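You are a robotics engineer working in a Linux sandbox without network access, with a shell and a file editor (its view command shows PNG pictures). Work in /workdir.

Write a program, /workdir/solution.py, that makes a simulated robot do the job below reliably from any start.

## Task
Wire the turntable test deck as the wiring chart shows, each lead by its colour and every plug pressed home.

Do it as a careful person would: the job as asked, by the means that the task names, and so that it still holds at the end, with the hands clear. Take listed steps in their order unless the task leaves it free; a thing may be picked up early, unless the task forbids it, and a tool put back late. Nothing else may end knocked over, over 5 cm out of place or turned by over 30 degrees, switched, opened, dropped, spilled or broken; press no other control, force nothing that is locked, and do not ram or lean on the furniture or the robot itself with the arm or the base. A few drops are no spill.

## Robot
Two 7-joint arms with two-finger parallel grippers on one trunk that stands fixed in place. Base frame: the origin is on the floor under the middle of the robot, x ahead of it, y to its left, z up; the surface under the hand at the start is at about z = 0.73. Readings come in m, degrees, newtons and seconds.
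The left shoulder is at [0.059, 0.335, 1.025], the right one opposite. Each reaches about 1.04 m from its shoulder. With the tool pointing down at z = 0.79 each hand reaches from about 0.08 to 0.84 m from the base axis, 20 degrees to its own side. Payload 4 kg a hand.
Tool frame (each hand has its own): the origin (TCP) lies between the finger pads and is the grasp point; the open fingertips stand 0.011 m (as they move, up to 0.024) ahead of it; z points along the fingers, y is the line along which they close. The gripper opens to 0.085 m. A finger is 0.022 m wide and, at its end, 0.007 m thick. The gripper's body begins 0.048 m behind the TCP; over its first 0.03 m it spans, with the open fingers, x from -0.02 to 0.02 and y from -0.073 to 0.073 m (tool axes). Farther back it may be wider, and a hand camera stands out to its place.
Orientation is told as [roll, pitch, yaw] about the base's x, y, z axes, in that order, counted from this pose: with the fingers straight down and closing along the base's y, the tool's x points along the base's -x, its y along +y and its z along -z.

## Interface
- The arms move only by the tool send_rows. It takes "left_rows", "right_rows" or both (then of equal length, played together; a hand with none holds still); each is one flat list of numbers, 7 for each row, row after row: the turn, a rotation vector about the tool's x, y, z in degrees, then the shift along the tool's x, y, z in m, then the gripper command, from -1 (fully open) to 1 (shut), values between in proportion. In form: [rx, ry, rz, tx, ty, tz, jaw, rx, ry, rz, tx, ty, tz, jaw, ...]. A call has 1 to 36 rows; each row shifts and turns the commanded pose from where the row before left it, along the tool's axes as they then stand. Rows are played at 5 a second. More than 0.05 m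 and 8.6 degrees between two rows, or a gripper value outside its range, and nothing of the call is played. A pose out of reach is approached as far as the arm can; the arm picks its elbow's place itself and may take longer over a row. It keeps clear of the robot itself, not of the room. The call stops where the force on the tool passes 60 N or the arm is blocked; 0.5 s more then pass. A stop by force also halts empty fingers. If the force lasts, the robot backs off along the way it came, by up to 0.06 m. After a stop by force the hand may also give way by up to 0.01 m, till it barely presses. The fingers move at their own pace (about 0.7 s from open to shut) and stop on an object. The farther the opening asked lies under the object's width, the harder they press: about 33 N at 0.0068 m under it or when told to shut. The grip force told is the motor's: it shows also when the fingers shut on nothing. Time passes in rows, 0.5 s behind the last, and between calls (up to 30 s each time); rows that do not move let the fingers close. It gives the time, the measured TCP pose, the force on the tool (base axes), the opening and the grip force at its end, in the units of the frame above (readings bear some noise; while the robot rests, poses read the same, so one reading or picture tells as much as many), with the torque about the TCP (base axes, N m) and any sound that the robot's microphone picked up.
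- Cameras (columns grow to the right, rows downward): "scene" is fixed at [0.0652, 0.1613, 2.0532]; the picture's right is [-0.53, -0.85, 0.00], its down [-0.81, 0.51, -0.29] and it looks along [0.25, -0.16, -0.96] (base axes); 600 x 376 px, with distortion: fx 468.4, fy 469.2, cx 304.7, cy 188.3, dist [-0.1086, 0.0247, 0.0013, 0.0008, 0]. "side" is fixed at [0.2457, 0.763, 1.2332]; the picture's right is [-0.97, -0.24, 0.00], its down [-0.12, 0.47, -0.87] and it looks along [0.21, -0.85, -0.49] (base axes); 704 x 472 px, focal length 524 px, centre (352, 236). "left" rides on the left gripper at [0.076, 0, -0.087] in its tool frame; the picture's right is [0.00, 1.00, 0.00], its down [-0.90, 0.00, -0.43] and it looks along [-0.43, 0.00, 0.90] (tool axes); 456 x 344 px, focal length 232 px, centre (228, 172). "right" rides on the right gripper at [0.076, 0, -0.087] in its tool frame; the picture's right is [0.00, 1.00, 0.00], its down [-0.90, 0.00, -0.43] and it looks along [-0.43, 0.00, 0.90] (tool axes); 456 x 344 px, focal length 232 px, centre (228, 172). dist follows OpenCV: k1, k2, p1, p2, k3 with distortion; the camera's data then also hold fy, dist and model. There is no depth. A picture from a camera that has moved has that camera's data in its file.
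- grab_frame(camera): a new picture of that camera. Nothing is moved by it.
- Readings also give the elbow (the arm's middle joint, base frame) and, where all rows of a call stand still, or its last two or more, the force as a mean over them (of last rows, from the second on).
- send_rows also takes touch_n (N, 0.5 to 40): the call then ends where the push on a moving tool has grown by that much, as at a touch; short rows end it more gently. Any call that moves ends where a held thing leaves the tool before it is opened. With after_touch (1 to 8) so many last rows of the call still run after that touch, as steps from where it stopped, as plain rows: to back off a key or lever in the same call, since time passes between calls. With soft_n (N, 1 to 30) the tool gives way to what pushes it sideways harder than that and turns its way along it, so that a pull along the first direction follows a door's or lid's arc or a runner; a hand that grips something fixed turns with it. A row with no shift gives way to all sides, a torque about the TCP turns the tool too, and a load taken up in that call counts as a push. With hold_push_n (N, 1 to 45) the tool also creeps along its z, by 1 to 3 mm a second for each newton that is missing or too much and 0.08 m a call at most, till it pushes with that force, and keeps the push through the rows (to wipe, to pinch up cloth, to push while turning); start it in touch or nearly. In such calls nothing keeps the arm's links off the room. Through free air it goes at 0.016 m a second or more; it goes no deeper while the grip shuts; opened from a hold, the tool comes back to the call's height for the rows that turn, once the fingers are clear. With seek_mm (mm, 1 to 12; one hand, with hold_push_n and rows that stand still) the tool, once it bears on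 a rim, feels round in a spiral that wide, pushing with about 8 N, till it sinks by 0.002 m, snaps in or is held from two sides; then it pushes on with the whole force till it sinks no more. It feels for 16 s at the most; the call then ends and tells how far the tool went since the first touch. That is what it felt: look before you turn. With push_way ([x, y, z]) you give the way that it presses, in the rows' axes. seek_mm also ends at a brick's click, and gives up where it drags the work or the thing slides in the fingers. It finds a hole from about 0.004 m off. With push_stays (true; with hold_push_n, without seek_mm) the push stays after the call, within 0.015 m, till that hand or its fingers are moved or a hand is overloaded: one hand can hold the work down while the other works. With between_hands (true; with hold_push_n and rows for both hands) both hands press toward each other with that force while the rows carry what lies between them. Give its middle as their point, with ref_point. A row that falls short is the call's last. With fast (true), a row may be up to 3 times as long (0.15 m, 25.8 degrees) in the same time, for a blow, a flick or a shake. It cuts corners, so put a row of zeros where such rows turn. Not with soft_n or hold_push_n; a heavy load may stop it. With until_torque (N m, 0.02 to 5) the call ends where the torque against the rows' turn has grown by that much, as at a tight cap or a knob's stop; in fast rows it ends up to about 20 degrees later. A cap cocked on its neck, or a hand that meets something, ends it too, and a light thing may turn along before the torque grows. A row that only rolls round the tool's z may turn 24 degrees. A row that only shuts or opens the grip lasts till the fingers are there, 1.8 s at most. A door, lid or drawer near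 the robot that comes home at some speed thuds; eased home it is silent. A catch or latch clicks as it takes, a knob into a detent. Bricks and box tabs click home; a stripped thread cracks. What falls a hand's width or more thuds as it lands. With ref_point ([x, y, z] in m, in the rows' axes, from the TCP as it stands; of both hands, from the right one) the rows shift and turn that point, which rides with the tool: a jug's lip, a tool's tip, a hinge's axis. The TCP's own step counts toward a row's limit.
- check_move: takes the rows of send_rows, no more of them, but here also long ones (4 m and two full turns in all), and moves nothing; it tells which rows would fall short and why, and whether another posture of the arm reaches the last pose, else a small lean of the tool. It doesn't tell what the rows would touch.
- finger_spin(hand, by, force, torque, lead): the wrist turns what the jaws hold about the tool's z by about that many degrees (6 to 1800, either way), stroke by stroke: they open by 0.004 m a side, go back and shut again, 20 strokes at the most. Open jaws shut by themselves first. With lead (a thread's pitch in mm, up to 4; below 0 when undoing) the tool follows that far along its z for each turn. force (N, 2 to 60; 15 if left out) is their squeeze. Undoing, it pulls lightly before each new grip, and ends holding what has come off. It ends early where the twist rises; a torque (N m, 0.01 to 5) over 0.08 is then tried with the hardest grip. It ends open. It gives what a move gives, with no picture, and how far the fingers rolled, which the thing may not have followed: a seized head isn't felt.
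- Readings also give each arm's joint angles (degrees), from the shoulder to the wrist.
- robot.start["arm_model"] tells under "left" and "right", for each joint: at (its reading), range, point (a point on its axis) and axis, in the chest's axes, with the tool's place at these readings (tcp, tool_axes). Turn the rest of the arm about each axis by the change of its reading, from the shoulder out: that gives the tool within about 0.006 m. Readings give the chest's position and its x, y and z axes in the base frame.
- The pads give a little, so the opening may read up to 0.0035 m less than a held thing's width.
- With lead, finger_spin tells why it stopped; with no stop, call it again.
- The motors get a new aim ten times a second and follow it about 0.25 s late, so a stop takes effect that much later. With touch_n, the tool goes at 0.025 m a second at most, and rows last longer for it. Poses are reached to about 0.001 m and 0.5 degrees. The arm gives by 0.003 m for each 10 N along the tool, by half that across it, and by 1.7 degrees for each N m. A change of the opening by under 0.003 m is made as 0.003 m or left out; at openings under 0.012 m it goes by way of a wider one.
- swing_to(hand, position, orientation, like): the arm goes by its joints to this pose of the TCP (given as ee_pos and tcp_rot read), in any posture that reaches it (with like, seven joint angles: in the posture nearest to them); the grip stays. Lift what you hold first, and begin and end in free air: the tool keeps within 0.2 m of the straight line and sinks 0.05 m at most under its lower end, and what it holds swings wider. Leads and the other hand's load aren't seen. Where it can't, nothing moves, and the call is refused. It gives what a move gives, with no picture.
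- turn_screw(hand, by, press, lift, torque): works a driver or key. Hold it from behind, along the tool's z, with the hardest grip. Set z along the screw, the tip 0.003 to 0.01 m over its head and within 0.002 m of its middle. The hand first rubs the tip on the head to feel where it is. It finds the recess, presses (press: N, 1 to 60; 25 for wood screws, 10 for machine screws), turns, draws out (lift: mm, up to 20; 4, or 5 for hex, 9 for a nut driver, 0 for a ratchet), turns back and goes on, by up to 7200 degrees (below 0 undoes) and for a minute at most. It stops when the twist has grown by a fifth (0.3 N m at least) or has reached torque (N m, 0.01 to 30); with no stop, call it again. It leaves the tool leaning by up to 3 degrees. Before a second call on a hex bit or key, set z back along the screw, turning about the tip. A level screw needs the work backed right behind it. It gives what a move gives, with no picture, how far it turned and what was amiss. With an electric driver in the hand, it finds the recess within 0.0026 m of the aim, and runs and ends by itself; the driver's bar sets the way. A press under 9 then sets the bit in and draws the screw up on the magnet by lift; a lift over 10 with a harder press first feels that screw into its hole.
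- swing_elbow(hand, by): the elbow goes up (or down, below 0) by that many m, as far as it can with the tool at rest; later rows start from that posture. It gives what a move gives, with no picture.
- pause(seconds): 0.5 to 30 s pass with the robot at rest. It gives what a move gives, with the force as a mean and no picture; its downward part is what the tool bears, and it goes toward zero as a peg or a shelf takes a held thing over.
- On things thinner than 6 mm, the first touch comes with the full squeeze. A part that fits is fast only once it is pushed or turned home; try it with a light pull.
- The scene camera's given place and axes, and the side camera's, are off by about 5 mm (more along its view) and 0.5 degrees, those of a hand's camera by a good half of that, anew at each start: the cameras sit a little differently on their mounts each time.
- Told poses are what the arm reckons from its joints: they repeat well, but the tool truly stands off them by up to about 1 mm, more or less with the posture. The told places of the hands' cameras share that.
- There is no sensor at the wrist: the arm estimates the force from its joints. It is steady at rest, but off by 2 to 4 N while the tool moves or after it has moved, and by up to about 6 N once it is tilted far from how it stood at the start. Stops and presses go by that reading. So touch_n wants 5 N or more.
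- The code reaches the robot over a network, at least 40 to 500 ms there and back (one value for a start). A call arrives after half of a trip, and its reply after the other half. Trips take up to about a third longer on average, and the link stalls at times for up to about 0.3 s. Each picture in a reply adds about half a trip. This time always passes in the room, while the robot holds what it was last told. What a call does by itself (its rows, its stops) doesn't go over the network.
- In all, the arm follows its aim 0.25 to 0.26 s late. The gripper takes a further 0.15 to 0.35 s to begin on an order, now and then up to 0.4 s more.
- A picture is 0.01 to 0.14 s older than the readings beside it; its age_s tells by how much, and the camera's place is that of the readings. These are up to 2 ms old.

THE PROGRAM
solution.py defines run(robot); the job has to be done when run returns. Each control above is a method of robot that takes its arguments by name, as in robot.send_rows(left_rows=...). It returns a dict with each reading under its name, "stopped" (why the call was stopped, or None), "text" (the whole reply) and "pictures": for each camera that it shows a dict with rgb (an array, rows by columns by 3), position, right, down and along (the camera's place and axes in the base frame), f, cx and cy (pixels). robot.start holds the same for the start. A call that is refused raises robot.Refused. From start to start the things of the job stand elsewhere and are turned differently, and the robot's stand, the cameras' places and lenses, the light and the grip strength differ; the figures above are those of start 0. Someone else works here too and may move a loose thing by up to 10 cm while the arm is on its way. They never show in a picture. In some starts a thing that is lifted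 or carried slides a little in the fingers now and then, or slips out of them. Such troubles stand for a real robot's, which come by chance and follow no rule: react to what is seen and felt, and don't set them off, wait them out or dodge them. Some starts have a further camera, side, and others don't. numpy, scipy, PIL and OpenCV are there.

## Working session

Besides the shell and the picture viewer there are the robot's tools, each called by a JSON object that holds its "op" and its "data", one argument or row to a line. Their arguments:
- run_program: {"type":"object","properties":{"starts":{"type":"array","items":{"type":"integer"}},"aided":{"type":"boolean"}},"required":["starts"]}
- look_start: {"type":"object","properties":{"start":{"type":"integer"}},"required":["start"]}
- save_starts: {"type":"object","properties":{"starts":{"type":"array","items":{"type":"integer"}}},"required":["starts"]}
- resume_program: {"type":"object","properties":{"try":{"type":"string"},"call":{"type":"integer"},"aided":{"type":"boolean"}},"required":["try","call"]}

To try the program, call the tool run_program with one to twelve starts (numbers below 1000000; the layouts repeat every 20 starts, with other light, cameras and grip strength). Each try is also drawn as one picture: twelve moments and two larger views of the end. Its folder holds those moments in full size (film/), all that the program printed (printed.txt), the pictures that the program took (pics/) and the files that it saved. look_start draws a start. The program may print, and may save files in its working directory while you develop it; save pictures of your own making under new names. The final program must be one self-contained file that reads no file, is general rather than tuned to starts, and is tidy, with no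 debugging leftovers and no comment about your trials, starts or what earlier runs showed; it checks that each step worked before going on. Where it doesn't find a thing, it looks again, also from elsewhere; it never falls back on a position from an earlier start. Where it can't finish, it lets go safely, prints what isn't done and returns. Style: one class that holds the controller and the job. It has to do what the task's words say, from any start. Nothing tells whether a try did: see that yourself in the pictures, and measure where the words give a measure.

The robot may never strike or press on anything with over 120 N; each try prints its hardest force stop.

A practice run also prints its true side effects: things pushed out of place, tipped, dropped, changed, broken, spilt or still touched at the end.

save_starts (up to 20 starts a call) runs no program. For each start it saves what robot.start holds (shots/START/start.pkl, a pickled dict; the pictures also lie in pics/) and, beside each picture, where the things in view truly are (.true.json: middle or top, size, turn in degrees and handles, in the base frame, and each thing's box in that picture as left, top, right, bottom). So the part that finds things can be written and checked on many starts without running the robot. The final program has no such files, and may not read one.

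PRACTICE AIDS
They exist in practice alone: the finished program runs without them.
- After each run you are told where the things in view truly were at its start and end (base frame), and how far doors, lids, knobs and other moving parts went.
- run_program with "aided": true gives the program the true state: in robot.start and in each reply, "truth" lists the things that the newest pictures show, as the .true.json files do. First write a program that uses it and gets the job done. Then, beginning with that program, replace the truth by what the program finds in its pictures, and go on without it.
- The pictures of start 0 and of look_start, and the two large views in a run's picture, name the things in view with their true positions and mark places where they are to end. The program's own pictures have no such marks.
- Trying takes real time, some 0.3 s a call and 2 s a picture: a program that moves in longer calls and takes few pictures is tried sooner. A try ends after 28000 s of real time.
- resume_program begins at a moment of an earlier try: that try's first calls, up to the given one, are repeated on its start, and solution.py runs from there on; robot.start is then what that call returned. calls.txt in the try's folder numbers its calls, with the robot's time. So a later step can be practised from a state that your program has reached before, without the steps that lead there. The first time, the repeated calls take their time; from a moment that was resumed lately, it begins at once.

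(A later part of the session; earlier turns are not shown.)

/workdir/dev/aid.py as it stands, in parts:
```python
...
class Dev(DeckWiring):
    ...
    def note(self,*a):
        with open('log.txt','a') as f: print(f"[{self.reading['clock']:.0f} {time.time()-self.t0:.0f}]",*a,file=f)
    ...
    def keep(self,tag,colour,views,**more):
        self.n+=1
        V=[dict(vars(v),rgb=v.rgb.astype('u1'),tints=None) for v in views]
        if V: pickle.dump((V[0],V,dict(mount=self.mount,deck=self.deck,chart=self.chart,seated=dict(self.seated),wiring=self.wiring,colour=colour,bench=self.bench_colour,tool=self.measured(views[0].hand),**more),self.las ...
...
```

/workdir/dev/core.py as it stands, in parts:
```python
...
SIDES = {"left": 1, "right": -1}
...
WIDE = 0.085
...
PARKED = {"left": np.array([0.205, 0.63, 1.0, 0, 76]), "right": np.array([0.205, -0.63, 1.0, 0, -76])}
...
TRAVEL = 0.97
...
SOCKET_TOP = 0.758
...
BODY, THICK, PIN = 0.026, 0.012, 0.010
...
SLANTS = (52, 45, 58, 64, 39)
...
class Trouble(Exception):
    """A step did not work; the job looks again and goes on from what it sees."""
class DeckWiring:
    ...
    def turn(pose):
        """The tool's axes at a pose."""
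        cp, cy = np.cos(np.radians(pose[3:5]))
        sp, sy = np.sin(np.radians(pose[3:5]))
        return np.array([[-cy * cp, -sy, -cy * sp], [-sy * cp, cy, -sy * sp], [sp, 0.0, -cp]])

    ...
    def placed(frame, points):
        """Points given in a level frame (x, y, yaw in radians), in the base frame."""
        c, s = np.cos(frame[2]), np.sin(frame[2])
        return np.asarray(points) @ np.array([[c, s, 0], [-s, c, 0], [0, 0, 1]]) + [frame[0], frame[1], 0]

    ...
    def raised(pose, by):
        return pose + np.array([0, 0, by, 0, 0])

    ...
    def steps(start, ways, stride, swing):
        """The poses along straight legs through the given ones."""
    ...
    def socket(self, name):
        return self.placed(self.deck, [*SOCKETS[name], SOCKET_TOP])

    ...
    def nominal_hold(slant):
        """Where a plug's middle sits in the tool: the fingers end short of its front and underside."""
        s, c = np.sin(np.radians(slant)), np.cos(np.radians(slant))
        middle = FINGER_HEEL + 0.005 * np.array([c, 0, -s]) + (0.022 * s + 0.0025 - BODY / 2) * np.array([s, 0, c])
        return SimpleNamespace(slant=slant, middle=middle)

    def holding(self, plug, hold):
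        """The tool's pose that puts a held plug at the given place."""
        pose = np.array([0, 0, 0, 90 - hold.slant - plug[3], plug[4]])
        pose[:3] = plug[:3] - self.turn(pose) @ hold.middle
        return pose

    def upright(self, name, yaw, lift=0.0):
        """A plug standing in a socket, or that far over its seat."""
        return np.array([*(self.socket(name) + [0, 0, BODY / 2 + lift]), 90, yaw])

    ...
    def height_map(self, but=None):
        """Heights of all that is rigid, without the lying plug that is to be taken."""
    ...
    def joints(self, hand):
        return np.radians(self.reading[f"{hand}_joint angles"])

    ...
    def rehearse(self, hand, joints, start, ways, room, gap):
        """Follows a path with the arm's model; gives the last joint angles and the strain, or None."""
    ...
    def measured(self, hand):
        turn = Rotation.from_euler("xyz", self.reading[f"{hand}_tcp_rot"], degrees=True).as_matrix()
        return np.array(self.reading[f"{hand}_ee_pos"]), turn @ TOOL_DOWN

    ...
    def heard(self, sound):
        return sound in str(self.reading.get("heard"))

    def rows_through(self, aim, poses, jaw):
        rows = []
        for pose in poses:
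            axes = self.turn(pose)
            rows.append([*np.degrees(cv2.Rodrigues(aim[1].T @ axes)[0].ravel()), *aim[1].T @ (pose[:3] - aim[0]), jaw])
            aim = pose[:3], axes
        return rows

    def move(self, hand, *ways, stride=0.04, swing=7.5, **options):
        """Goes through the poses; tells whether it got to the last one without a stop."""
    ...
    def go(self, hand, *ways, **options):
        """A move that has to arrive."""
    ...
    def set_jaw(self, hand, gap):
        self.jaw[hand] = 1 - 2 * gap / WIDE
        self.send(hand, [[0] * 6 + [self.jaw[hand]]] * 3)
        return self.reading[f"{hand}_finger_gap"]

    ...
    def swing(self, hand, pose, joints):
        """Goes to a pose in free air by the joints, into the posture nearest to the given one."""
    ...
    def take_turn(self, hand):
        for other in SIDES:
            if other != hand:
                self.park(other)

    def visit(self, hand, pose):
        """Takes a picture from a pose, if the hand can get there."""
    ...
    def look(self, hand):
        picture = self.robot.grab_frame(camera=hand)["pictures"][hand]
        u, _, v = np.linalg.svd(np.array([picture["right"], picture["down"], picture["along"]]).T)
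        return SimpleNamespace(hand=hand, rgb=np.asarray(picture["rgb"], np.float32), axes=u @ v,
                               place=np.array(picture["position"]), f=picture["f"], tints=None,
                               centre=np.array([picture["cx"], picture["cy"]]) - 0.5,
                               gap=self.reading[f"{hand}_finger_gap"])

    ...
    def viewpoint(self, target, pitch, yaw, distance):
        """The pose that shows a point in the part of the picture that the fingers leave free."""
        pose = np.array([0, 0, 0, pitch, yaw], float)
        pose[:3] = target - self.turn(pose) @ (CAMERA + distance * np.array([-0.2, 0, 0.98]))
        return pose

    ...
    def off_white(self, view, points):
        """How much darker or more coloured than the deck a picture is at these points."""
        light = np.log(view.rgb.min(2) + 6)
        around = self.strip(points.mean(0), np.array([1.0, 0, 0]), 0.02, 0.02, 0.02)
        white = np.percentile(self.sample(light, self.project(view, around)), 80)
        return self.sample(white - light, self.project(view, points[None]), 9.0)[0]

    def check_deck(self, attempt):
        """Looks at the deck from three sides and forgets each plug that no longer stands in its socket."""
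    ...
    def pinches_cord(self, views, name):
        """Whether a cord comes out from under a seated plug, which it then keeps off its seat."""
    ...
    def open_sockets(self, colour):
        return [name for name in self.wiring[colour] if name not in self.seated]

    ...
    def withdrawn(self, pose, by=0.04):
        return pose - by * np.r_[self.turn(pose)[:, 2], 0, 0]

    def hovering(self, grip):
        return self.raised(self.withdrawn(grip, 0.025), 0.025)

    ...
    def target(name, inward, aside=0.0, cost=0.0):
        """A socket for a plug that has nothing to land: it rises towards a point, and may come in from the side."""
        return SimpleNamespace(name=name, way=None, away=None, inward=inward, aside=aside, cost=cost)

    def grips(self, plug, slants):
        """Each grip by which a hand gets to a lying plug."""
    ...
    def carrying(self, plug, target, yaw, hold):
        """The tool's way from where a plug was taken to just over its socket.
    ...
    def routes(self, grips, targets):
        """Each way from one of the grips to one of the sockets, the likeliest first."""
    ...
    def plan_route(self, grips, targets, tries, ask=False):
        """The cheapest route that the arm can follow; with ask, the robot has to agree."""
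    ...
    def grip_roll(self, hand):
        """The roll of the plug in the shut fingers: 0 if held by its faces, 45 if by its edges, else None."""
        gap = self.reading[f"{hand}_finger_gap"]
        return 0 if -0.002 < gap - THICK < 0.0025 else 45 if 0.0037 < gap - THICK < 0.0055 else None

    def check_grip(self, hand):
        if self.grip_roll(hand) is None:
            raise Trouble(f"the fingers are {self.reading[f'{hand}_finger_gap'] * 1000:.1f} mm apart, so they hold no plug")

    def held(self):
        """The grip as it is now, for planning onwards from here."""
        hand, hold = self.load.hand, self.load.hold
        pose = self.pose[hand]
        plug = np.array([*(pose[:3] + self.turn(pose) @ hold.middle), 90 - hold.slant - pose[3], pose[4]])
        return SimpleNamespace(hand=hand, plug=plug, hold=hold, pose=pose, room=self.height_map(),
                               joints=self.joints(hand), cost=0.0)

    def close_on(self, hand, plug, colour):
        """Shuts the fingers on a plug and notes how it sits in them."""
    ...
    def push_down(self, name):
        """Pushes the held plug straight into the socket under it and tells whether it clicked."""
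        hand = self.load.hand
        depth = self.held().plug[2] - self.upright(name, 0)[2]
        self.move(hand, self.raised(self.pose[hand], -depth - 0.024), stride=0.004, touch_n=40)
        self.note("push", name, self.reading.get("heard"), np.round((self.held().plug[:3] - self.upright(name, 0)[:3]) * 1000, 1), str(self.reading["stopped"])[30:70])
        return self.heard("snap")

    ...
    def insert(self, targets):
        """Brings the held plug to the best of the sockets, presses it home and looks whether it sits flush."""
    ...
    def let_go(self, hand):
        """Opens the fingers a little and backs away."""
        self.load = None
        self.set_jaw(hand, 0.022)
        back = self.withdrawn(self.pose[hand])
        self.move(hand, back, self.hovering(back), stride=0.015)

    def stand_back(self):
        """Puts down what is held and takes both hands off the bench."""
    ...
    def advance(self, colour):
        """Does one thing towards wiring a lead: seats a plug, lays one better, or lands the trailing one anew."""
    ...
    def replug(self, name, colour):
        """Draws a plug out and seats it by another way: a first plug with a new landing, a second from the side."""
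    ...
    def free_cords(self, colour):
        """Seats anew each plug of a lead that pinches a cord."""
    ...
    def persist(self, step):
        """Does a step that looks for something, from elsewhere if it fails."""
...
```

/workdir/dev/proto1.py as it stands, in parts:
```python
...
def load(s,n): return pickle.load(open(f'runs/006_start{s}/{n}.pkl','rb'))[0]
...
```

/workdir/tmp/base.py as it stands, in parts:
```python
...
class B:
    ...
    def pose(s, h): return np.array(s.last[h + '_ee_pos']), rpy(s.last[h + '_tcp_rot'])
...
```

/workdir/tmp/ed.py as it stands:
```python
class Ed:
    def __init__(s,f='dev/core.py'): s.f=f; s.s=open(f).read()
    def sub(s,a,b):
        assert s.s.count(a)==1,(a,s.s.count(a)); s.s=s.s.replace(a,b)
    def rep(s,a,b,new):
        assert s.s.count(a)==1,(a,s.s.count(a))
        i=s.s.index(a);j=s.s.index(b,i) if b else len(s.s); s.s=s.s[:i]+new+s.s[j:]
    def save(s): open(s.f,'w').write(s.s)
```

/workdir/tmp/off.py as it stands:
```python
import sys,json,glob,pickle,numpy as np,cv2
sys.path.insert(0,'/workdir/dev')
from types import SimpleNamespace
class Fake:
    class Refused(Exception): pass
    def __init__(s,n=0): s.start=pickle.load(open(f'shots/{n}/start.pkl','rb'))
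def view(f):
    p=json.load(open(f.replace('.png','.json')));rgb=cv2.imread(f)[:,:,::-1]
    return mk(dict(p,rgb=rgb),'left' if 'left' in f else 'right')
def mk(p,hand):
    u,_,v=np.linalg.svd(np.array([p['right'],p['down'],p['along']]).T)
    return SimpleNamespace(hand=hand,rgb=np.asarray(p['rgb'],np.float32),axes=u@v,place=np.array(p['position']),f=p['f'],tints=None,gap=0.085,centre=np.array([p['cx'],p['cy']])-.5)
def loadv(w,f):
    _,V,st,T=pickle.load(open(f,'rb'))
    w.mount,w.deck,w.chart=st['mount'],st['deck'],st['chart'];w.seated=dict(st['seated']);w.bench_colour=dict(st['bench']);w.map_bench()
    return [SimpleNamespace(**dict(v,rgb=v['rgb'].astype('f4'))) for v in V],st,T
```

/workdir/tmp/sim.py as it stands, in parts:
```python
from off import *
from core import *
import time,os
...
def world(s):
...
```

```bash
cd /workdir && python - <<'E'
import sys; sys.path.insert(0,'tmp')
from ed import Ed
e=Ed()
# go: second chance
e.rep('''        """A move that has to arrive."""''','''    def set_jaw''','''        """A move that has to arrive."""
        for legs in (ways, ways[-1:]):
            if not self.move(hand, *legs, **options):
                raise Trouble(f"the {hand} hand was stopped: {self.reading['stopped']}")
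            place, axes = self.measured(hand)
            miss = np.linalg.norm(place - ways[-1][:3])
            if miss < 0.006 and np.abs(axes - self.turn(ways[-1])).max() < 0.05:
                return
            self.note("short", np.round(ways[-1], 3), np.round((place - ways[-1][:3]) * 1000, 1), self.reading[f"{hand}_wrist_force"], self.reading[f"{hand}_joint angles"])
            if miss > 0.02:
                break
        raise Trouble(f"the {hand} hand fell short")

    def in_reach(self, hand, ways):
        """Asks the robot whether it would follow a path from where the hand is."""
        paths = (self.steps(self.pose[hand], ways, swing / 80, swing) for swing in (20, 30, 45, 90, 360))
        rows = self.rows_through(self.aim[hand], next(path for path in paths if len(path) <= 36), self.jaw[hand])
        try:
            reply = self.robot.check_move(**{f"{hand}_rows": [float(v) for row in rows for v in row]})
        except self.robot.Refused as refusal:
            self.note("check refused", refusal)
            return False
        return "fall short" not in reply["text"]

''')
e.sub('''        if self.pose[hand][2] < TRAVEL - 0.03:
            self.move(hand, self.raised(self.pose[hand], TRAVEL - self.pose[hand][2]))
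        self.jaw[hand] = -1.0
''','''        self.lift(hand)
        self.jaw[hand] = -1.0
''')
e.sub('''    def park(self, hand):''','''    def lift(self, hand):
        """Takes a hand up over all cords; where that strains the arm, the fingers turn downwards on the way."""
        x, y, z, pitch, yaw = self.pose[hand]
        if z < TRAVEL - 0.03:
            ends = [np.array([x, y, TRAVEL, pitch * share, yaw]) for share in (0.6, 1, 0.3, 0)]
            self.move(hand, next((end for end in ends if self.in_reach(hand, [end])), ends[-1]))
        if self.reading[f"{hand}_elbow"][2] < 1.1:
            self.note("elbow up", self.reading[f"{hand}_elbow"])
            self.reading = self.robot.swing_elbow(hand=hand, by=0.2)

    def park(self, hand):''')
e.sub('''            for pitch, yaw, distance in ((12, 0, 0.24), (-25, 0, 0.22), (-22, 90, 0.23), (-8, 45, 0.28), (0, 0, 0.33)):
''','''            for pitch, yaw, distance in ((12, 0, 0.24), (-25, 0, 0.22), (-22, 90, 0.23), (40, 0, 0.25), (38, 90, 0.25),
                                         (-22, 140, 0.23), (-8, 45, 0.28), (0, 0, 0.33)):
''')
e.sub("if quality > 0.6:\n                    sure","if quality > 0.55:\n                    sure")
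e.sub("if quality < 0.6 or np","if quality < 0.45 or np")
e.rep('''    def check_deck(self, attempt):''','''    def pinches_cord''','''    def check_deck(self, attempt):
        """Looks at the deck from several sides; forgets and gives the plugs that no longer stand in their sockets."""
        middle = self.placed(self.deck, [0, 0, SOCKET_TOP])
        views = []
        for hand, side in SIDES.items():
            for pitch, yaw, distance in ((38, 60, 0.35), (-15, 140, 0.31)):
                views += self.visit(hand, self.viewpoint(middle, pitch * (1 - attempt / 5), yaw * side, distance))
        self.keep("deck", None, views)
        if len(views) < 2:
            raise Trouble("the deck could not be looked at")
        missing = []
        for name in list(self.seated):
            body = self.socket(name) + np.outer(np.linspace(0.008, BODY - 0.002, 9), [0, 0, 1])
            self.note("stands", name, round(np.median(np.min([self.off_white(view, body) for view in views], 0)), 2), len(views))
            if np.median(np.min([self.off_white(view, body) for view in views], 0)) < 0.65:
                missing.append(self.seated.pop(name))
        return missing

''')
e.sub("return score > 0.7","return score > 0.8")
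e.sub('''    def turns_for(''','''    def retreat(self, pose):
        """The way off a seated plug: back along the fingers, then up."""
        back = self.withdrawn(pose)
        return [back, self.hovering(back) + [0, 0, 0.02, 3, 0], self.hovering(back) + [0, 0, 0.07, 10, 0]]

    def turns_for(''')
e.sub("joints=outcome[0], cost=cost, key=key))","approach=ways, joints=outcome[0], cost=cost, key=key))")
e.sub("                               joints=self.joints(hand), cost=0.0)","                               approach=[], joints=self.joints(hand), cost=0.0)")
e.rep('''        """The cheapest route that the arm can follow; with ask''','''    def plan_laying''','''        """The cheapest route that the arm can follow and leave again; with ask, the robot has to agree."""
        best = None
        for route in self.routes(grips, targets)[:tries]:
            if best and route.cost >= best.cost:
                break
            grip = route.grip
            route.ways = self.carrying(grip.plug, route.target, route.yaw, grip.hold)
            pressed = self.holding(self.upright(route.target.name, route.yaw), grip.hold)
            whole = route.ways + [pressed] + self.retreat(pressed)
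            outcome = self.rehearse(grip.hand, grip.joints, grip.pose, whole, grip.room, THICK)
            if outcome:
                route.cost += outcome[1]
                if (not best or route.cost < best.cost) and (not ask or self.in_reach(grip.hand, grip.approach + whole)):
                    best = route
        return best

''')
e.sub("targets, 600)","targets, 600, ask=True)")
e.sub('''        self.note("push", name, self.reading.get("heard"), np.round((self.held().plug[:3] - self.upright(name, 0)[:3]) * 1000, 1), str(self.reading["stopped"])[30:70])
        return self.heard("snap")
''','''        clicked = self.heard("snap")
        self.note("push", name, clicked, self.reading[f"{hand}_wrist_force"], round((self.measured(hand)[0][2] - self.pose[hand][2]) * 1000, 1))
        if not self.reading["stopped"]:
            self.move(hand, self.raised(self.pose[hand], self.measured(hand)[0][2] - self.pose[hand][2]), stride=0.005)
        return clicked
''')
e.sub('''        hand = self.load.hand
        self.move(hand, self.raised(self.pose[hand], over[2] - self.pose[hand][2] + 0.012), stride=0.005)
''','''        hand, popped = self.load.hand, self.popped
        self.move(hand, self.raised(self.pose[hand], over[2] - self.pose[hand][2] + 0.012), stride=0.005)
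        self.popped = popped
''')
e.rep('''        seat = self.seated[name] = SimpleNamespace(''','''    def let_go''','''        self.seated[name] = SimpleNamespace(hand=hand, colour=self.load.colour, pose=pose, joints=self.joints(hand),
                                            roll=self.grip_roll(hand) or 0, flush=True)
        self.leave(name)

    def leave(self, name):
        """Lets go of a seated plug and looks, while backing away, whether it sits flush."""
        seat = self.seated[name]
        hand = seat.hand
        self.load = None
        self.set_jaw(hand, 0.022)
        views = []
        for way in self.retreat(np.r_[self.pose[hand][:3], seat.pose[3:]]):
            self.move(hand, way, stride=0.015)
            views.append(self.look(hand))
        self.keep("seat", name, views)
        seat.flush = not self.pinches_cord(views, name)

    def take_seated(self, name):
        """Takes a seated plug as it was held when it went in."""
        seat = self.seated[name]
        hand, ways = seat.hand, self.retreat(seat.pose)[::-1]
        if np.linalg.norm(self.pose[hand][:3] - ways[0][:3]) > 0.04:
            self.take_turn(hand)
            self.lift(hand)
            if not self.swing(hand, ways[0] + [0, 0, 0.04, 15, 0], seat.joints):
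                raise Trouble(f"the plug in {name} is out of reach")
        self.jaw[hand] = 1 - 2 * 0.026 / WIDE
        self.go(hand, *ways, stride=0.02)
        self.go(hand, seat.pose, stride=0.005, touch_n=10)
        self.close_on(hand, self.upright(name, seat.pose[4], 0.001), seat.colour)

    def unplug(self, name):
        """Draws a seated plug out."""
        self.take_seated(name)
        seat, popped = self.seated.pop(name), self.popped
        self.go(seat.hand, self.raised(seat.pose, 0.03), stride=0.003)
        self.popped = popped
        self.check_grip(seat.hand)

    def press_again(self, name):
        """Pushes on a seated plug and tells whether it had been loose."""
        self.take_seated(name)
        clicked = self.push_down(name)
        self.leave(name)
        return clicked

''')
e.sub("self.unplug(name, colour)","self.unplug(name)")
e.rep('''    def free_cords(self, colour):''','''    def persist''','''    def pinching(self, colour):
        """A lead's seated plugs that pinch a cord and are worth seating anew."""
        return [name for name in self.wiring[colour]
                if name in self.seated and not self.seated[name].flush and self.tried["replug", name] < 5]

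    def mend_pop(self):
        """After a plug was heard to come out, finds the empty socket, or else presses on the plugs till one clicks."""
        self.popped = False
        if self.persist(self.check_deck):
            return
        for name in list(self.seated)[::-1]:
            try:
                if self.press_again(name):
                    break
            except (Trouble, self.robot.Refused) as trouble:
                print(f"The plug in {name} could not be pressed again: {trouble}.")
                self.let_go(self.seated[name].hand)
        self.stand_back()

''')
e.rep('''        """Works at one lead till''','''    def unfinished''','''        """Works at one lead till both of its plugs sit flush, or too many steps have been spent on it."""
        for _ in range(8):
            if not self.open_sockets(colour) and not self.pinching(colour):
                return
            try:
                if not self.pinching(colour):
                    self.advance(colour)
                while self.pinching(colour):
                    self.replug(self.pinching(colour)[0], colour)
            except (Trouble, self.robot.Refused) as trouble:
                self.note("TROUBLE", colour, trouble)
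                print(f"The {colour} lead needs another go: {trouble}.")
            self.stand_back()
            if self.popped:
                self.mend_pop()

''')
e.save()
E
grep -n "stands\|def off_white" dev/core.py | head; cat dev/core.py dev/aid.py > solution.py; python -c "import solution"; time python tmp/sim.py 0 2 3 7 8 10
```

```text
373:        """A way from one pose to another over all that stands on the deck."""
819:    def off_white(self, view, points):
839:            self.note("stands", name, round(np.median(np.min([self.off_white(view, body) for view in views], 0)), 2), len(views))
1186:        """Takes a plug that stands in a socket higher up, where it has slid so far that the fingers bear on the socket."""
0 OUT@120 l52 y30 3.8 > COM r58 y0 1.1 | IN@150 r52 y30 5.1 > L l58 y30 0.9 | NO@150 l52 y45 5.3 > A r58 y-30 0.6 | B@-120 r58 y-60 4.9 > N l45 y30 3.5 16
2 OUT@60 l52 y15 2.4 > COM l58 y15 2.1 | L@-120 r45 y-45 5.1 > IN l45 y15 2.1 | yellow NONE(g10,t5) | B@-70 r58 y-30 6.0 > NONE 17
3 OUT@90 l52 y30 2.5 > COM r58 y-15 1.2 | IN@120 r52 y30 7.4 > L r39 y-60 2.5 | NO@150 r45 y-255 5.6 > A r58 y-45 0.8 | B@-120 r45 y-60 5.7 > NONE 16
7 OUT@60 l58 y0 2.3 > NONE | IN@130 r52 y15 4.3 > L l52 y45 1.2 | NO@150 r52 y-270 5.8 > A r52 y-45 0.4 | B@-120 r52 y-60 5.3 > NONE 14
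8 OUT@120 l52 y75 3.2 > COM r52 y0 0.9 | IN@120 r52 y30 4.7 > L l52 y45 1.4 | yellow NONE(g4,t5) | B@-120 r52 y-75 4.7 > NONE 15
10 OUT@80 l58 y0 3.8 > COM l52 y0 1.9 | IN@120 r52 y30 4.6 > L l58 y0 1.4 | A@120 l58 y30 7.5 > NONE | B@-120 r58 y-60 5.1 > N l45 y30 3.0 13
real	1m31.142s
user	1m29.846s
sys	0m0.441s
```

```bash
cd /workdir && mkdir -p tmp/old && cp dev/core_018.py tmp/old/core.py && sed 's#^from core import \*#import sys; sys.path.insert(0,"/workdir/tmp/old")\nfrom core import *#' tmp/sim.py > tmp/simold.py && (python tmp/simold.py 0 2 3 7 8 10 > tmp/o1 2>&1 &  python - > tmp/o2 2>&1 <<'E'
import sys; sys.path.insert(0,'tmp')
from sim import *
# which pressed poses can be left again, per socket and hand
for s in (2,0,10):
    w=world(s); room=w.height_map(); hold=w.nominal_hold(52)
    print('start',s,w.deck[:2])
    for name in ('N','B','A','L'):
        for hand in SIDES:
            line=''
            for yaw in range(-60,300,15):
                y=yaw*SIDES[hand]
                pressed=w.holding(w.upright(name,y),hold)
                pre=w.holding(w.upright(name,y,0.05),hold)
                mid=np.array([*pre[:2],0.92,-10,y])
                a=w.rehearse(hand,w.parked[hand],PARKED[hand],[np.array([.36,.3*SIDES[hand],.95,0,y]),mid,pre,pressed],room,THICK)
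                b=a and w.rehearse(hand,a[0],pressed,w.retreat(pressed),room,THICK)
                line+='x' if b else 'o' if a else '.'
            print(' ',name,hand[0],line)
E
wait); cat tmp/o1 tmp/o2
```

```text
0 OUT@120 l52 y30 3.7 > COM r58 y0 1.1 | IN@150 r52 y30 5.1 > L l58 y30 0.9 | NO@150 l52 y45 5.2 > A r58 y-15 0.6 | B@-120 r58 y-60 4.7 > N l45 y30 3.5 15
2 OUT@60 l52 y0 2.4 > COM l58 y15 2.1 | L@-120 r52 y-45 5.0 > IN l45 y15 2.1 | NO@150 l39 y90 7.8 > A r52 y-30 1.2 | B@120 r52 y15 5.8 > NONE 16
3 OUT@90 l52 y30 2.5 > COM r52 y0 0.8 | L@-120 r52 y-60 6.2 > IN l45 y0 3.1 | A@-120 l52 y-45 5.4 > NONE | B@-120 r52 y-60 5.3 > NONE 13
7 OUT@60 l58 y0 2.2 > COM l52 y15 1.7 | IN@130 r52 y15 4.2 > L r39 y-60 2.1 | NO@150 r52 y-270 5.7 > A r52 y-30 0.4 | B@-120 r52 y-60 4.8 > N r52 y30 1.8 12
8 OUT@120 l52 y30 3.0 > COM l58 y0 0.8 | IN@120 r52 y30 4.7 > L l52 y30 1.1 | yellow NONE(g4,t5) | B@-120 r45 y-60 4.2 > N r52 y30 1.9 14
10 OUT@80 l58 y0 3.8 > COM l58 y-15 3.6 | IN@120 r52 y30 4.6 > L l58 y0 1.9 | A@120 l58 y30 7.4 > NO r52 y-270 2.8 | B@-120 r58 y-45 4.7 > N r58 y15 2.6 12
start 2 [0.449 0.04 ]
  N l .....xxxx....oooxxxxxxxx
  N r xxxxxxxxo.........xx....
  B l ...ooxxxxxxo....oxx..x.x
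  B r o.oxoxxxxx.........xxxxx
  A l ooxoxxxxx.........xxxxxx
  A r ....xoxxxxxoo.....xxxxxx
  L l .....xxxxx.xxoooxxxxxxxx
  L r xxxxxxxx...........xxx.x
start 0 [ 0.499 -0.01 ]
  N l ....xxxxx.........xxxxxx
  N r xxxxxxxxx..........x....
  B l xooxxxxxxx...........x.x
  B r ...xxxxxxx.........oxxxx
  A l xxxxxxxx...........xxxxx
  A r .....xxxxxxxo......oxxxx
  L l ....xxxxxx.o......xxxxxx
  L r xxxxxxxx...........xxx.x
start 10 [ 0.549 -0.06 ]
  N l .xxxxxxxx..........xxxxx
  N r .xxxxxxxxo.........o....
  B l xxxxxxxxo............x.x
  B r .oooxxxxxx..........xxxx
  A l xxxxxxx..............xxx
  A r .....xxxxxxxo.......xxxx
  L l .ooxxxxxxx.........xxxxx
  L r xxxxxxxxx...........xx.x
```

```bash
cd /workdir && cat > tmp/sim4.py <<'E'
import sys; sys.path.insert(0,'tmp')
from sim import *
variants={'none':lambda s,p:[],
 'long':DeckWiring.retreat,
 'short':lambda s,p:[s.withdrawn(p,.03),s.withdrawn(p,.035)+[0,0,.035,5,0],s.withdrawn(p,.035)+[0,0,.085,15,0]],
 'turn':lambda s,p:[s.withdrawn(p,.03)+[0,0,.004,4,0],s.withdrawn(p,.035)+[0,0,.04,12,0],s.withdrawn(p,.035)+[0,0,.085,22,0]]}
rng=np.random.default_rng(int(sys.argv[1]));res={k:[] for k in variants}
cases=[('OUT',60,'COM'),('OUT',120,'COM'),('IN',130,'L'),('NO',150,'A'),('B',-120,'N'),('A',120,'NO'),('L',-120,'IN'),('B',120,'N')]
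for s in map(int,sys.argv[2:]):
    w=world(s);w.lying={}
    for c in w.cords: w.cords[c]*=0
    for a,way,b in cases:
        w.seated={a:None}
        an=np.radians(way+rng.normal()*6)
        p=np.array([*(w.socket(a)[:2]+.21*np.array([np.cos(an),np.sin(an)])),.7365,0,way+180+rng.normal()*20])
        G=w.grips(p,SLANTS)
        for k,f in variants.items():
            DeckWiring.retreat=f
            r=w.plan_route(G,[w.target(b,w.socket(a))],150)
            res[k].append(r.cost if r else np.nan)
for k,v in res.items(): v=np.array(v);print(k,np.isnan(v).sum(),'of',len(v),np.nanmean(v).round(2))
E
python tmp/sim4.py 0 0 2 3 10 7 > tmp/o1 & python tmp/sim4.py 1 1 4 8 11 17 > tmp/o2; wait; cat tmp/o1 tmp/o2
```

```text
none 5 of 40 1.14
long 5 of 40 1.21
short 5 of 40 1.17
turn 5 of 40 1.14
none 7 of 40 1.28
long 7 of 40 1.31
short 7 of 40 1.3
turn 7 of 40 1.28
```

```bash
cd /workdir && cat dev/core.py dev/aid.py > solution.py && python -c "import solution" && cp dev/core.py dev/core_019.py
```

```text
(no output)
```

{"op": "run_program", "data": {
  "starts": [131,152,173,194,216,237,258,279,107,128],
  "aided": true
}}

```text
start 131: the program ran to its end; ended at 970 s after 559 calls; force stops 0; side effects: none; picture: runs/019_start131/film.png
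truly, at the start (base frame, m): black lead middle [0.434, -0.233, 0.733]; black plug middle [0.338, -0.238, 0.736], turned -59.0 degrees; black plug middle [0.361, -0.276, 0.736], turned -59.0 degrees; red lead middle [0.344, 0.171, 0.733]; red plug middle [0.258, 0.196, 0.736], turned -102.0 degrees; red plug middle [0.249, 0.153, 0.736], turned -102.0 degrees; yellow lead middle [0.498, 0.128, 0.733]; yellow plug middle [0.43, 0.189, 0.736], turned -122.0 degrees; yellow plug middle [0.406, 0.152, 0.736], turned -122.0 degrees; blue lead middle [0.336, -0.322, 0.733]; blue plug middle [0.251, -0.282, 0.736], turned -102.0 degrees; blue plug middle [0.242, -0.325, 0.736], turned -102.0 degrees; wiring chart middle [0.666, 0.057, 0.863], turned -94.0 degrees; display lens middle [0.319, -0.5, 0.737], turned -85.0 degrees
truly, at the end (base frame, m): black lead middle [0.478, 0.072, 0.782]; black plug middle [0.404, 0.055, 0.767], turned -152.0 degrees; black plug middle [0.494, 0.058, 0.767], turned -89.0 degrees; red lead middle [0.529, -0.071, 0.809]; red plug middle [0.494, -0.014, 0.767], turned 164.0 degrees; red plug middle [0.477, -0.095, 0.767], turned -105.0 degrees; yellow lead middle [0.45, -0.183, 0.829]; yellow plug middle [0.477, -0.135, 0.767], turned -44.0 degrees; yellow plug middle [0.404, -0.175, 0.767], turned 90.0 degrees; blue lead middle [0.441, -0.033, 0.827]; blue plug middle [0.404, -0.075, 0.767], turned -150.0 degrees; blue plug middle [0.404, 0.015, 0.767], turned -75.0 degrees; circuit board middle [0.319, -0.635, 0.742], turned -92.0 degrees; rack hook middle [0.392, 0.612, 0.762], turned -90.0 degrees; display lens middle [0.319, -0.5, 0.737], turned -85.0 degrees; snap rivet middle [0.412, 0.765, 0.759], turned -90.0 degrees
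The deck is wired as the chart shows.

start 152: the program ran to its end; ended at 2850 s after 1548 calls; force stops 0; side effects: none; picture: runs/019_start152/film.png
truly, at the start (base frame, m): black lead middle [0.496, -0.179, 0.733]; black plug middle [0.403, -0.183, 0.736], turned -74.0 degrees; black plug middle [0.415, -0.225, 0.736], turned -74.0 degrees; red lead middle [0.386, 0.398, 0.733]; red plug middle [0.298, 0.366, 0.736], turned -56.0 degrees; red plug middle [0.322, 0.33, 0.736], turned -56.0 degrees; yellow lead middle [0.331, 0.21, 0.733]; yellow plug middle [0.238, 0.198, 0.736], turned -70.0 degrees; yellow plug middle [0.253, 0.157, 0.736], turned -70.0 degrees; blue lead middle [0.391, -0.307, 0.733]; blue plug middle [0.306, -0.267, 0.736], turned -101.0 degrees; blue plug middle [0.298, -0.31, 0.736], turned -101.0 degrees; wiring chart middle [0.715, 0.024, 0.863], turned -93.0 degrees; scrap tray middle [0.419, 0.565, 0.742], turned -90.0 degrees; display lens middle [0.319, -0.4, 0.737], turned -85.0 degrees
truly, at the end (base frame, m): black lead middle [0.468, 0.188, 0.785]; black plug middle [0.404, 0.155, 0.767], turned -136.0 degrees; black plug middle [0.494, 0.158, 0.767], turned -74.0 degrees; red lead middle [0.526, 0.038, 0.799]; red plug middle [0.477, 0.005, 0.767], turned -91.0 degrees; red plug middle [0.494, 0.086, 0.767], turned -59.0 degrees; yellow lead middle [0.397, -0.077, 0.786]; yellow plug middle [0.404, -0.075, 0.768], turned -58.0 degrees; yellow plug middle [0.476, -0.035, 0.768], turned 3.0 degrees; blue lead middle [0.388, 0.06, 0.774]; blue plug middle [0.351, 0.098, 0.744], turned 37.0 degrees; blue plug middle [0.405, 0.025, 0.767], turned 61.0 degrees; circuit board middle [0.319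, -0.535, 0.742], turned -92.0 degrees; rack hook middle [0.392, 0.712, 0.762], turned -90.0 degrees; scrap tray middle [0.419, 0.565, 0.742], turned -90.0 degrees; display lens middle [0.319, -0.4, 0.737], turned -85.0 degrees
The red lead needs another go: the right hand fell short.
The blue lead needs another go: the right hand fell short.
The blue lead needs another go: the plug did not go home in N.
The blue lead needs another go: the right hand was stopped: stopped in row 4 (right hand): the held thing left the tool; the commanded pose is now the measured one.
The blue lead needs another go: no plug can be taken.
The blue lead needs another go: no plug can be taken.
The blue lead needs another go: no plug can be taken.
The blue lead needs another go: no plug can be taken.
The blue lead needs another go: no plug can be taken.
The blue lead needs another go: no plug can be taken.
The blue lead needs another go: no plug can be taken.
The blue lead needs another go: no plug can be taken.
The blue lead needs another go: no plug can be taken.
The blue lead needs another go: no plug can be taken.
The blue lead needs another go: no plug can be taken.
The blue lead needs another go: no plug can be taken.
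The blue lead needs another go: no plug can be taken.
The blue lead needs another go: no plug can be taken.
The blue lead needs another go: no plug can be taken.
The blue lead needs another go: the plug did not go home in N.
Not done: the blue plug is not home in N.

start 173: the program ran to its end; ended at 1503 s after 873 calls; force stops 0; side effects: none; picture: runs/019_start173/film.png
truly, at the start (base frame, m): black lead middle [0.38, -0.22, 0.733]; black plug middle [0.301, -0.169, 0.736], turned -110.0 degrees; black plug middle [0.287, -0.21, 0.736], turned -110.0 degrees; red lead middle [0.336, 0.256, 0.733]; red plug middle [0.25, 0.224, 0.736], turned -60.0 degrees; red plug middle [0.272, 0.186, 0.736], turned -60.0 degrees; yellow lead middle [0.43, 0.177, 0.733]; yellow plug middle [0.351, 0.225, 0.736], turned -110.0 degrees; yellow plug middle [0.335, 0.184, 0.736], turned -110.0 degrees; blue lead middle [0.329, -0.356, 0.733]; blue plug middle [0.273, -0.281, 0.736], turned -130.0 degrees; blue plug middle [0.245, -0.315, 0.736], turned -130.0 degrees; wiring chart middle [0.723, 0.033, 0.863], turned -74.0 degrees; display lens middle [0.319, -0.45, 0.737], turned -85.0 degrees; scrap tray middle [0.419, 0.515, 0.742], turned -90.0 degrees
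truly, at the end (base frame, m): black lead middle [0.461, 0.063, 0.814]; black plug middle [0.494, 0.108, 0.767], turned -136.0 degrees; black plug middle [0.403, 0.106, 0.767], turned -120.0 degrees; red lead middle [0.527, -0.021, 0.819]; red plug middle [0.494, 0.036, 0.767], turned 165.0 degrees; red plug middle [0.477, -0.045, 0.767], turned -90.0 degrees; yellow lead middle [0.463, -0.126, 0.775]; yellow plug middle [0.477, -0.085, 0.767], turned -1.0 degrees; yellow plug middle [0.403, -0.125, 0.767], turned -70.0 degrees; blue lead middle [0.439, 0.017, 0.829]; blue plug middle [0.404, -0.025, 0.767], turned -150.0 degrees; blue plug middle [0.404, 0.065, 0.767], turned -60.0 degrees; circuit board middle [0.319, -0.585, 0.742], turned -92.0 degrees; rack hook middle [0.392, 0.662, 0.762], turned -90.0 degrees; display lens middle [0.319, -0.45, 0.737], turned -85.0 degrees; scrap tray middle [0.419, 0.515, 0.742], turned -90.0 degrees
The yellow lead needs another go: the right hand fell short.
The yellow lead needs another go: the left hand fell short.
The yellow lead needs another go: no plug can be taken.
The yellow lead needs another go: no plug can be taken.
The yellow lead needs another go: the plug did not go home in A.
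The deck is wired as the chart shows.

start 194: the program ran to its end; ended at 930 s after 542 calls; force stops 0; side effects: none; picture: runs/019_start194/film.png
truly, at the start (base frame, m): black lead middle [0.414, -0.132, 0.733]; black plug middle [0.318, -0.121, 0.736], turned -75.0 degrees; black plug middle [0.33, -0.164, 0.736], turned -75.0 degrees; red lead middle [0.389, 0.293, 0.733]; red plug middle [0.306, 0.337, 0.736], turned -104.0 degrees; red plug middle [0.295, 0.294, 0.736], turned -104.0 degrees; yellow lead middle [0.38, 0.165, 0.738]; yellow plug middle [0.327, 0.168, 0.736], turned -120.0 degrees; yellow plug middle [0.306, 0.13, 0.736], turned -120.0 degrees; blue lead middle [0.453, -0.284, 0.733]; blue plug middle [0.359, -0.281, 0.736], turned -78.0 degrees; blue plug middle [0.368, -0.324, 0.736], turned -78.0 degrees; display lens middle [0.369, -0.4, 0.737], turned -85.0 degrees; wiring chart middle [0.75, 0.059, 0.863], turned -74.0 degrees; backing plate middle [0.554, -0.505, 0.736], turned -88.0 degrees; circuit board middle [0.369, -0.535, 0.742], turned -92.0 degrees
truly, at the end (base frame, m): black lead middle [0.508, 0.199, 0.819]; black plug middle [0.544, 0.158, 0.767], turned -60.0 degrees; black plug middle [0.454, 0.155, 0.767], turned 121.0 degrees; red lead middle [0.57, 0.041, 0.83]; red plug middle [0.526, 0.005, 0.767], turned -105.0 degrees; red plug middle [0.544, 0.086, 0.767], turned -44.0 degrees; yellow lead middle [0.462, -0.026, 0.8]; yellow plug middle [0.454, -0.075, 0.767], turned -122.0 degrees; yellow plug middle [0.527, -0.035, 0.767], turned 30.0 degrees; blue lead middle [0.475, 0.09, 0.798]; blue plug middle [0.454, 0.115, 0.767], turned 29.0 degrees; blue plug middle [0.454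, 0.025, 0.767], turned -150.0 degrees; circuit board middle [0.369, -0.535, 0.742], turned -92.0 degrees; rack hook middle [0.442, 0.712, 0.762], turned -90.0 degrees; scrap tray middle [0.469, 0.565, 0.742], turned -90.0 degrees; display lens middle [0.369, -0.4, 0.737], turned -85.0 degrees
The deck is wired as the chart shows.

start 216: the program ran to its end; ended at 2072 s after 1212 calls; force stops 0; side effects: none; picture: runs/019_start216/film.png
truly, at the start (base frame, m): black lead middle [0.379, -0.197, 0.733]; black plug middle [0.314, -0.126, 0.736], turned -113.0 degrees; black plug middle [0.297, -0.167, 0.736], turned -113.0 degrees; red lead middle [0.356, 0.282, 0.733]; red plug middle [0.263, 0.287, 0.736], turned -79.0 degrees; red plug middle [0.271, 0.244, 0.736], turned -80.0 degrees; yellow lead middle [0.475, 0.219, 0.733]; yellow plug middle [0.383, 0.232, 0.736], turned -84.0 degrees; yellow plug middle [0.387, 0.188, 0.736], turned -84.0 degrees; blue lead middle [0.44, -0.348, 0.733]; blue plug middle [0.347, -0.343, 0.736], turned -80.0 degrees; blue plug middle [0.355, -0.386, 0.736], turned -80.0 degrees; backing plate middle [0.504, -0.555, 0.736], turned -88.0 degrees; relay carton middle [0.844, -0.37, 0.755], turned -87.0 degrees; display lens middle [0.319, -0.45, 0.737], turned -85.0 degrees; wiring chart middle [0.733, 0.04, 0.863], turned -82.0 degrees
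truly, at the end (base frame, m): black lead middle [0.454, 0.06, 0.799]; black plug middle [0.494, 0.108, 0.767], turned -136.0 degrees; black plug middle [0.404, 0.105, 0.767], turned -42.0 degrees; red lead middle [0.525, -0.024, 0.822]; red plug middle [0.494, 0.036, 0.767], turned 148.0 degrees; red plug middle [0.477, -0.045, 0.767], turned -91.0 degrees; yellow lead middle [0.437, -0.058, 0.81]; yellow plug middle [0.404, -0.125, 0.767], turned -74.0 degrees; yellow plug middle [0.477, -0.085, 0.767], turned -30.0 degrees; blue lead middle [0.322, -0.043, 0.762]; blue plug middle [0.306, -0.087, 0.747], turned -178.0 degrees; blue plug middle [0.403, -0.025, 0.768], turned -152.0 degrees; circuit board middle [0.319, -0.585, 0.742], turned -92.0 degrees; rack hook middle [0.392, 0.662, 0.762], turned -90.0 degrees; display lens middle [0.319, -0.45, 0.737], turned -85.0 degrees; scrap tray middle [0.419, 0.515, 0.742], turned -90.0 degrees
The blue lead needs another go: the right hand was stopped: stopped in row 12 (right hand): the force on the tool changed by as much as was asked; the commanded pose now lies on the row's line, as far along as the tool got.
The blue lead needs another go: no plug can be taken.
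The blue lead needs another go: no plug can be taken.
The blue lead needs another go: no plug can be taken.
The blue lead needs another go: no plug can be taken.
The blue lead needs another go: no plug can be taken.
The blue lead needs another go: no plug can be taken.
The blue lead needs another go: no plug can be taken.
The blue lead needs another go: no plug can be taken.
The blue lead needs another go: no plug can be taken.
The blue lead needs another go: no plug can be taken.
The blue lead needs another go: no plug can be taken.
The blue lead needs another go: the right hand was stopped: stopped in row 14 (right hand): the force on the tool changed by as much as was asked; the commanded pose now lies on the row's line, as far along as the tool got.
The blue lead needs another go: the right hand was stopped: stopped in row 14 (right hand): the held thing left the tool; the commanded pose is now the measured one.
Not done: the blue plug is not home in N; the blue plug is not home in B.

start 237: the program ran to its end; ended at 989 s after 557 calls; force stops 0; side effects: none; picture: runs/019_start237/film.png
truly, at the start (base frame, m): black lead middle [0.441, -0.156, 0.733]; black plug middle [0.382, -0.082, 0.736], turned -101.0 degrees; black plug middle [0.373, -0.125, 0.736], turned -101.0 degrees; red lead middle [0.589, 0.217, 0.733]; red plug middle [0.503, 0.252, 0.736], turned -98.0 degrees; red plug middle [0.496, 0.208, 0.736], turned -99.0 degrees; yellow lead middle [0.486, 0.194, 0.733]; yellow plug middle [0.4, 0.231, 0.736], turned -100.0 degrees; yellow plug middle [0.392, 0.187, 0.736], turned -100.0 degrees; blue lead middle [0.459, -0.314, 0.733]; blue plug middle [0.379, -0.265, 0.736], turned -108.0 degrees; blue plug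 middle [0.366, -0.307, 0.736], turned -108.0 degrees; display lens middle [0.419, -0.45, 0.737], turned -85.0 degrees
truly, at the end (base frame, m): black lead middle [0.551, 0.072, 0.803]; black plug middle [0.594, 0.108, 0.767], turned -150.0 degrees; black plug middle [0.504, 0.105, 0.767], turned -120.0 degrees; red lead middle [0.631, -0.023, 0.812]; red plug middle [0.594, 0.036, 0.767], turned -151.0 degrees; red plug middle [0.577, -0.045, 0.767], turned -90.0 degrees; yellow lead middle [0.534, -0.105, 0.847]; yellow plug middle [0.504, -0.125, 0.767], turned -59.0 degrees; yellow plug middle [0.577, -0.085, 0.767], turned -163.0 degrees; blue lead middle [0.497, 0.046, 0.789]; blue plug middle [0.504, 0.065, 0.767], turned 78.0 degrees; blue plug middle [0.504, -0.025, 0.767], turned -136.0 degrees; circuit board middle [0.419, -0.585, 0.742], turned -92.0 degrees; rack hook middle [0.492, 0.662, 0.762], turned -90.0 degrees; display lens middle [0.419, -0.45, 0.737], turned -85.0 degrees; scrap tray middle [0.519, 0.515, 0.742], turned -90.0 degrees
The deck is wired as the chart shows.

start 258: the program ran to its end; ended at 1105 s after 613 calls; force stops 0; side effects: none; picture: runs/019_start258/film.png
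truly, at the start (base frame, m): black lead middle [0.378, -0.175, 0.734]; black plug middle [0.303, -0.128, 0.736], turned -73.0 degrees; black plug middle [0.315, -0.17, 0.736], turned -73.0 degrees; red lead middle [0.503, 0.311, 0.733]; red plug middle [0.433, 0.373, 0.736], turned -119.0 degrees; red plug middle [0.414, 0.335, 0.736], turned -115.0 degrees; yellow lead middle [0.516, 0.234, 0.733]; yellow plug middle [0.421, 0.231, 0.736], turned -79.0 degrees; yellow plug middle [0.435, 0.19, 0.736], turned -73.0 degrees; blue lead middle [0.449, -0.314, 0.733]; blue plug middle [0.367, -0.268, 0.736], turned -106.0 degrees; blue plug middle [0.355, -0.311, 0.736], turned -106.0 degrees; wiring chart middle [0.681, -0.126, 0.863], turned -89.0 degrees; display lens middle [0.319, -0.45, 0.737], turned -85.0 degrees; scrap tray middle [0.419, 0.515, 0.742], turned -90.0 degrees; backing plate middle [0.504, -0.555, 0.736], turned -88.0 degrees
truly, at the end (base frame, m): black lead middle [0.459, 0.145, 0.797]; black plug middle [0.494, 0.108, 0.767], turned -60.0 degrees; black plug middle [0.403, 0.106, 0.767], turned 44.0 degrees; red lead middle [0.461, 0.027, 0.792]; red plug middle [0.477, -0.045, 0.767], turned -90.0 degrees; red plug middle [0.494, 0.036, 0.767], turned -14.0 degrees; yellow lead middle [0.447, -0.125, 0.841]; yellow plug middle [0.477, -0.085, 0.767], turned -44.0 degrees; yellow plug middle [0.403, -0.125, 0.767], turned 91.0 degrees; blue lead middle [0.442, 0.024, 0.833]; blue plug middle [0.404, -0.025, 0.767], turned -91.0 degrees; blue plug middle [0.403, 0.065, 0.767], turned 121.0 degrees; circuit board middle [0.319, -0.585, 0.742], turned -92.0 degrees; rack hook middle [0.392, 0.662, 0.762], turned -90.0 degrees; display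 lens middle [0.319, -0.45, 0.737], turned -85.0 degrees; scrap tray middle [0.419, 0.515, 0.742], turned -90.0 degrees
The black lead needs another go: the right hand fell short.
The deck is wired as the chart shows.

start 279: the program ran to its end; ended at 993 s after 566 calls; force stops 0; side effects: none; picture: runs/019_start279/film.png
truly, at the start (base frame, m): black lead middle [0.323, -0.093, 0.733]; black plug middle [0.25, -0.033, 0.736], turned -91.0 degrees; black plug middle [0.249, -0.077, 0.736], turned -91.0 degrees; red lead middle [0.457, 0.411, 0.733]; red plug middle [0.363, 0.414, 0.736], turned -78.0 degrees; red plug middle [0.372, 0.371, 0.736], turned -78.0 degrees; yellow lead middle [0.37, 0.207, 0.733]; yellow plug middle [0.287, 0.209, 0.736], turned -94.0 degrees; yellow plug middle [0.283, 0.165, 0.736], turned -94.0 degrees; blue lead middle [0.418, -0.273, 0.733]; blue plug middle [0.332, -0.236, 0.736], turned -100.0 degrees; blue plug middle [0.324, -0.279, 0.736], turned -100.0 degrees; display lens middle [0.319, -0.4, 0.737], turned -85.0 degrees; wiring chart middle [0.765, 0.041, 0.863], turned -87.0 degrees; scrap tray middle [0.419, 0.565, 0.742], turned -90.0 degrees; backing plate middle [0.504, -0.505, 0.736], turned -88.0 degrees
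truly, at the end (base frame, m): black lead middle [0.479, 0.181, 0.829]; black plug middle [0.404, 0.155, 0.767], turned -44.0 degrees; black plug middle [0.494, 0.158, 0.767], turned -60.0 degrees; red lead middle [0.513, 0.047, 0.78]; red plug middle [0.477, 0.005, 0.767], turned -58.0 degrees; red plug middle [0.494, 0.086, 0.767], turned -77.0 degrees; yellow lead middle [0.402, -0.059, 0.828]; yellow plug middle [0.405, -0.075, 0.767], turned 118.0 degrees; yellow plug middle [0.478, -0.036, 0.768], turned 46.0 degrees; blue lead middle [0.452, 0.075, 0.813]; blue plug middle [0.404, 0.115, 0.767], turned -59.0 degrees; blue plug middle [0.404, 0.025, 0.767], turned -75.0 degrees; circuit board middle [0.319, -0.535, 0.742], turned -92.0 degrees; rack hook middle [0.392, 0.712, 0.762], turned -90.0 degrees; scrap tray middle [0.419, 0.565, 0.742], turned -90.0 degrees; display lens middle [0.319, -0.4, 0.737], turned -85.0 degrees
The deck is wired as the chart shows.

start 107: the program ran to its end; ended at 1618 s after 844 calls; force stops 0; side effects: none; picture: runs/019_start107/film.png
truly, at the start (base frame, m): black lead middle [0.391, -0.251, 0.733]; black plug middle [0.328, -0.183, 0.736], turned -125.0 degrees; black plug middle [0.303, -0.219, 0.736], turned -122.0 degrees; red lead middle [0.499, 0.363, 0.733]; red plug middle [0.406, 0.374, 0.736], turned -83.0 degrees; red plug middle [0.411, 0.33, 0.736], turned -83.0 degrees; yellow lead middle [0.352, 0.139, 0.742]; yellow plug middle [0.307, 0.133, 0.736], turned -113.0 degrees; yellow plug middle [0.29, 0.092, 0.736], turned -113.0 degrees; blue lead middle [0.354, -0.259, 0.734]; blue plug middle [0.266, -0.291, 0.736], turned -55.0 degrees; blue plug middle [0.29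, -0.328, 0.736], turned -56.0 degrees; wiring chart middle [0.683, -0.048, 0.863], turned -106.0 degrees; backing plate middle [0.504, -0.555, 0.736], turned -88.0 degrees; display lens middle [0.319, -0.45, 0.737], turned -85.0 degrees; relay carton middle [0.844, -0.37, 0.755], turned -87.0 degrees
truly, at the end (base frame, m): black lead middle [0.45, 0.094, 0.847]; black plug middle [0.494, 0.108, 0.767], turned -61.0 degrees; black plug middle [0.403, 0.105, 0.768], turned 120.0 degrees; red lead middle [0.524, -0.012, 0.82]; red plug middle [0.477, -0.045, 0.767], turned -92.0 degrees; red plug middle [0.494, 0.036, 0.767], turned -75.0 degrees; yellow lead middle [0.464, -0.083, 0.786]; yellow plug middle [0.477, -0.086, 0.767], turned -179.0 degrees; yellow plug middle [0.404, -0.125, 0.768], turned -153.0 degrees; blue lead middle [0.434, 0.009, 0.809]; blue plug middle [0.404, 0.065, 0.767], turned -32.0 degrees; blue plug middle [0.404, -0.025, 0.767], turned 180.0 degrees; circuit board middle [0.319, -0.585, 0.742], turned -92.0 degrees; rack hook middle [0.392, 0.662, 0.762], turned -90.0 degrees; display lens middle [0.319, -0.45, 0.737], turned -85.0 degrees; scrap tray middle [0.419, 0.515, 0.742], turned -90.0 degrees
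The yellow lead needs another go: the left hand fell short.
The deck is wired as the chart shows.

start 128: the program ran to its end; ended at 1476 s after 893 calls; force stops 0; side effects: none; picture: runs/019_start128/film.png
truly, at the start (base frame, m): black lead middle [0.384, -0.163, 0.738]; black plug middle [0.324, -0.093, 0.736], turned -93.0 degrees; black plug middle [0.322, -0.137, 0.736], turned -93.0 degrees; red lead middle [0.509, 0.332, 0.733]; red plug middle [0.418, 0.353, 0.736], turned -89.0 degrees; red plug middle [0.418, 0.309, 0.736], turned -89.0 degrees; yellow lead middle [0.551, 0.208, 0.733]; yellow plug middle [0.467, 0.23, 0.736], turned -88.0 degrees; yellow plug middle [0.469, 0.186, 0.736], turned -88.0 degrees; blue lead middle [0.37, -0.29, 0.733]; blue plug middle [0.285, -0.249, 0.736], turned -102.0 degrees; blue plug middle [0.276, -0.292, 0.736], turned -102.0 degrees; wiring chart middle [0.673, 0.04, 0.863], turned -94.0 degrees; display lens middle [0.319, -0.45, 0.737], turned -85.0 degrees; scrap tray middle [0.419, 0.515, 0.742], turned -90.0 degrees
truly, at the end (base frame, m): black lead middle [0.473, 0.139, 0.787]; black plug middle [0.494, 0.108, 0.767], turned -61.0 degrees; black plug middle [0.404, 0.106, 0.767], turned 42.0 degrees; red lead middle [0.463, 0.028, 0.798]; red plug middle [0.477, -0.045, 0.767], turned -89.0 degrees; red plug middle [0.494, 0.036, 0.767], turned -13.0 degrees; yellow lead middle [0.464, -0.087, 0.818]; yellow plug middle [0.404, -0.125, 0.767], turned 152.0 degrees; yellow plug middle [0.477, -0.085, 0.767], turned -43.0 degrees; blue lead middle [0.441, 0.017, 0.823]; blue plug middle [0.404, -0.025, 0.767], turned -150.0 degrees; blue plug middle [0.403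, 0.065, 0.767], turned -59.0 degrees; circuit board middle [0.319, -0.585, 0.742], turned -92.0 degrees; display lens middle [0.319, -0.45, 0.737], turned -85.0 degrees; scrap tray middle [0.419, 0.515, 0.742], turned -90.0 degrees; charred hook middle [0.492, 0.662, 0.762], turned -90.0 degrees
The yellow lead needs another go: the plug did not go home in NO.
The yellow lead needs another go: the plug did not go home in NO.
The yellow lead needs another go: the right hand fell short.
The deck is wired as the chart shows.
```

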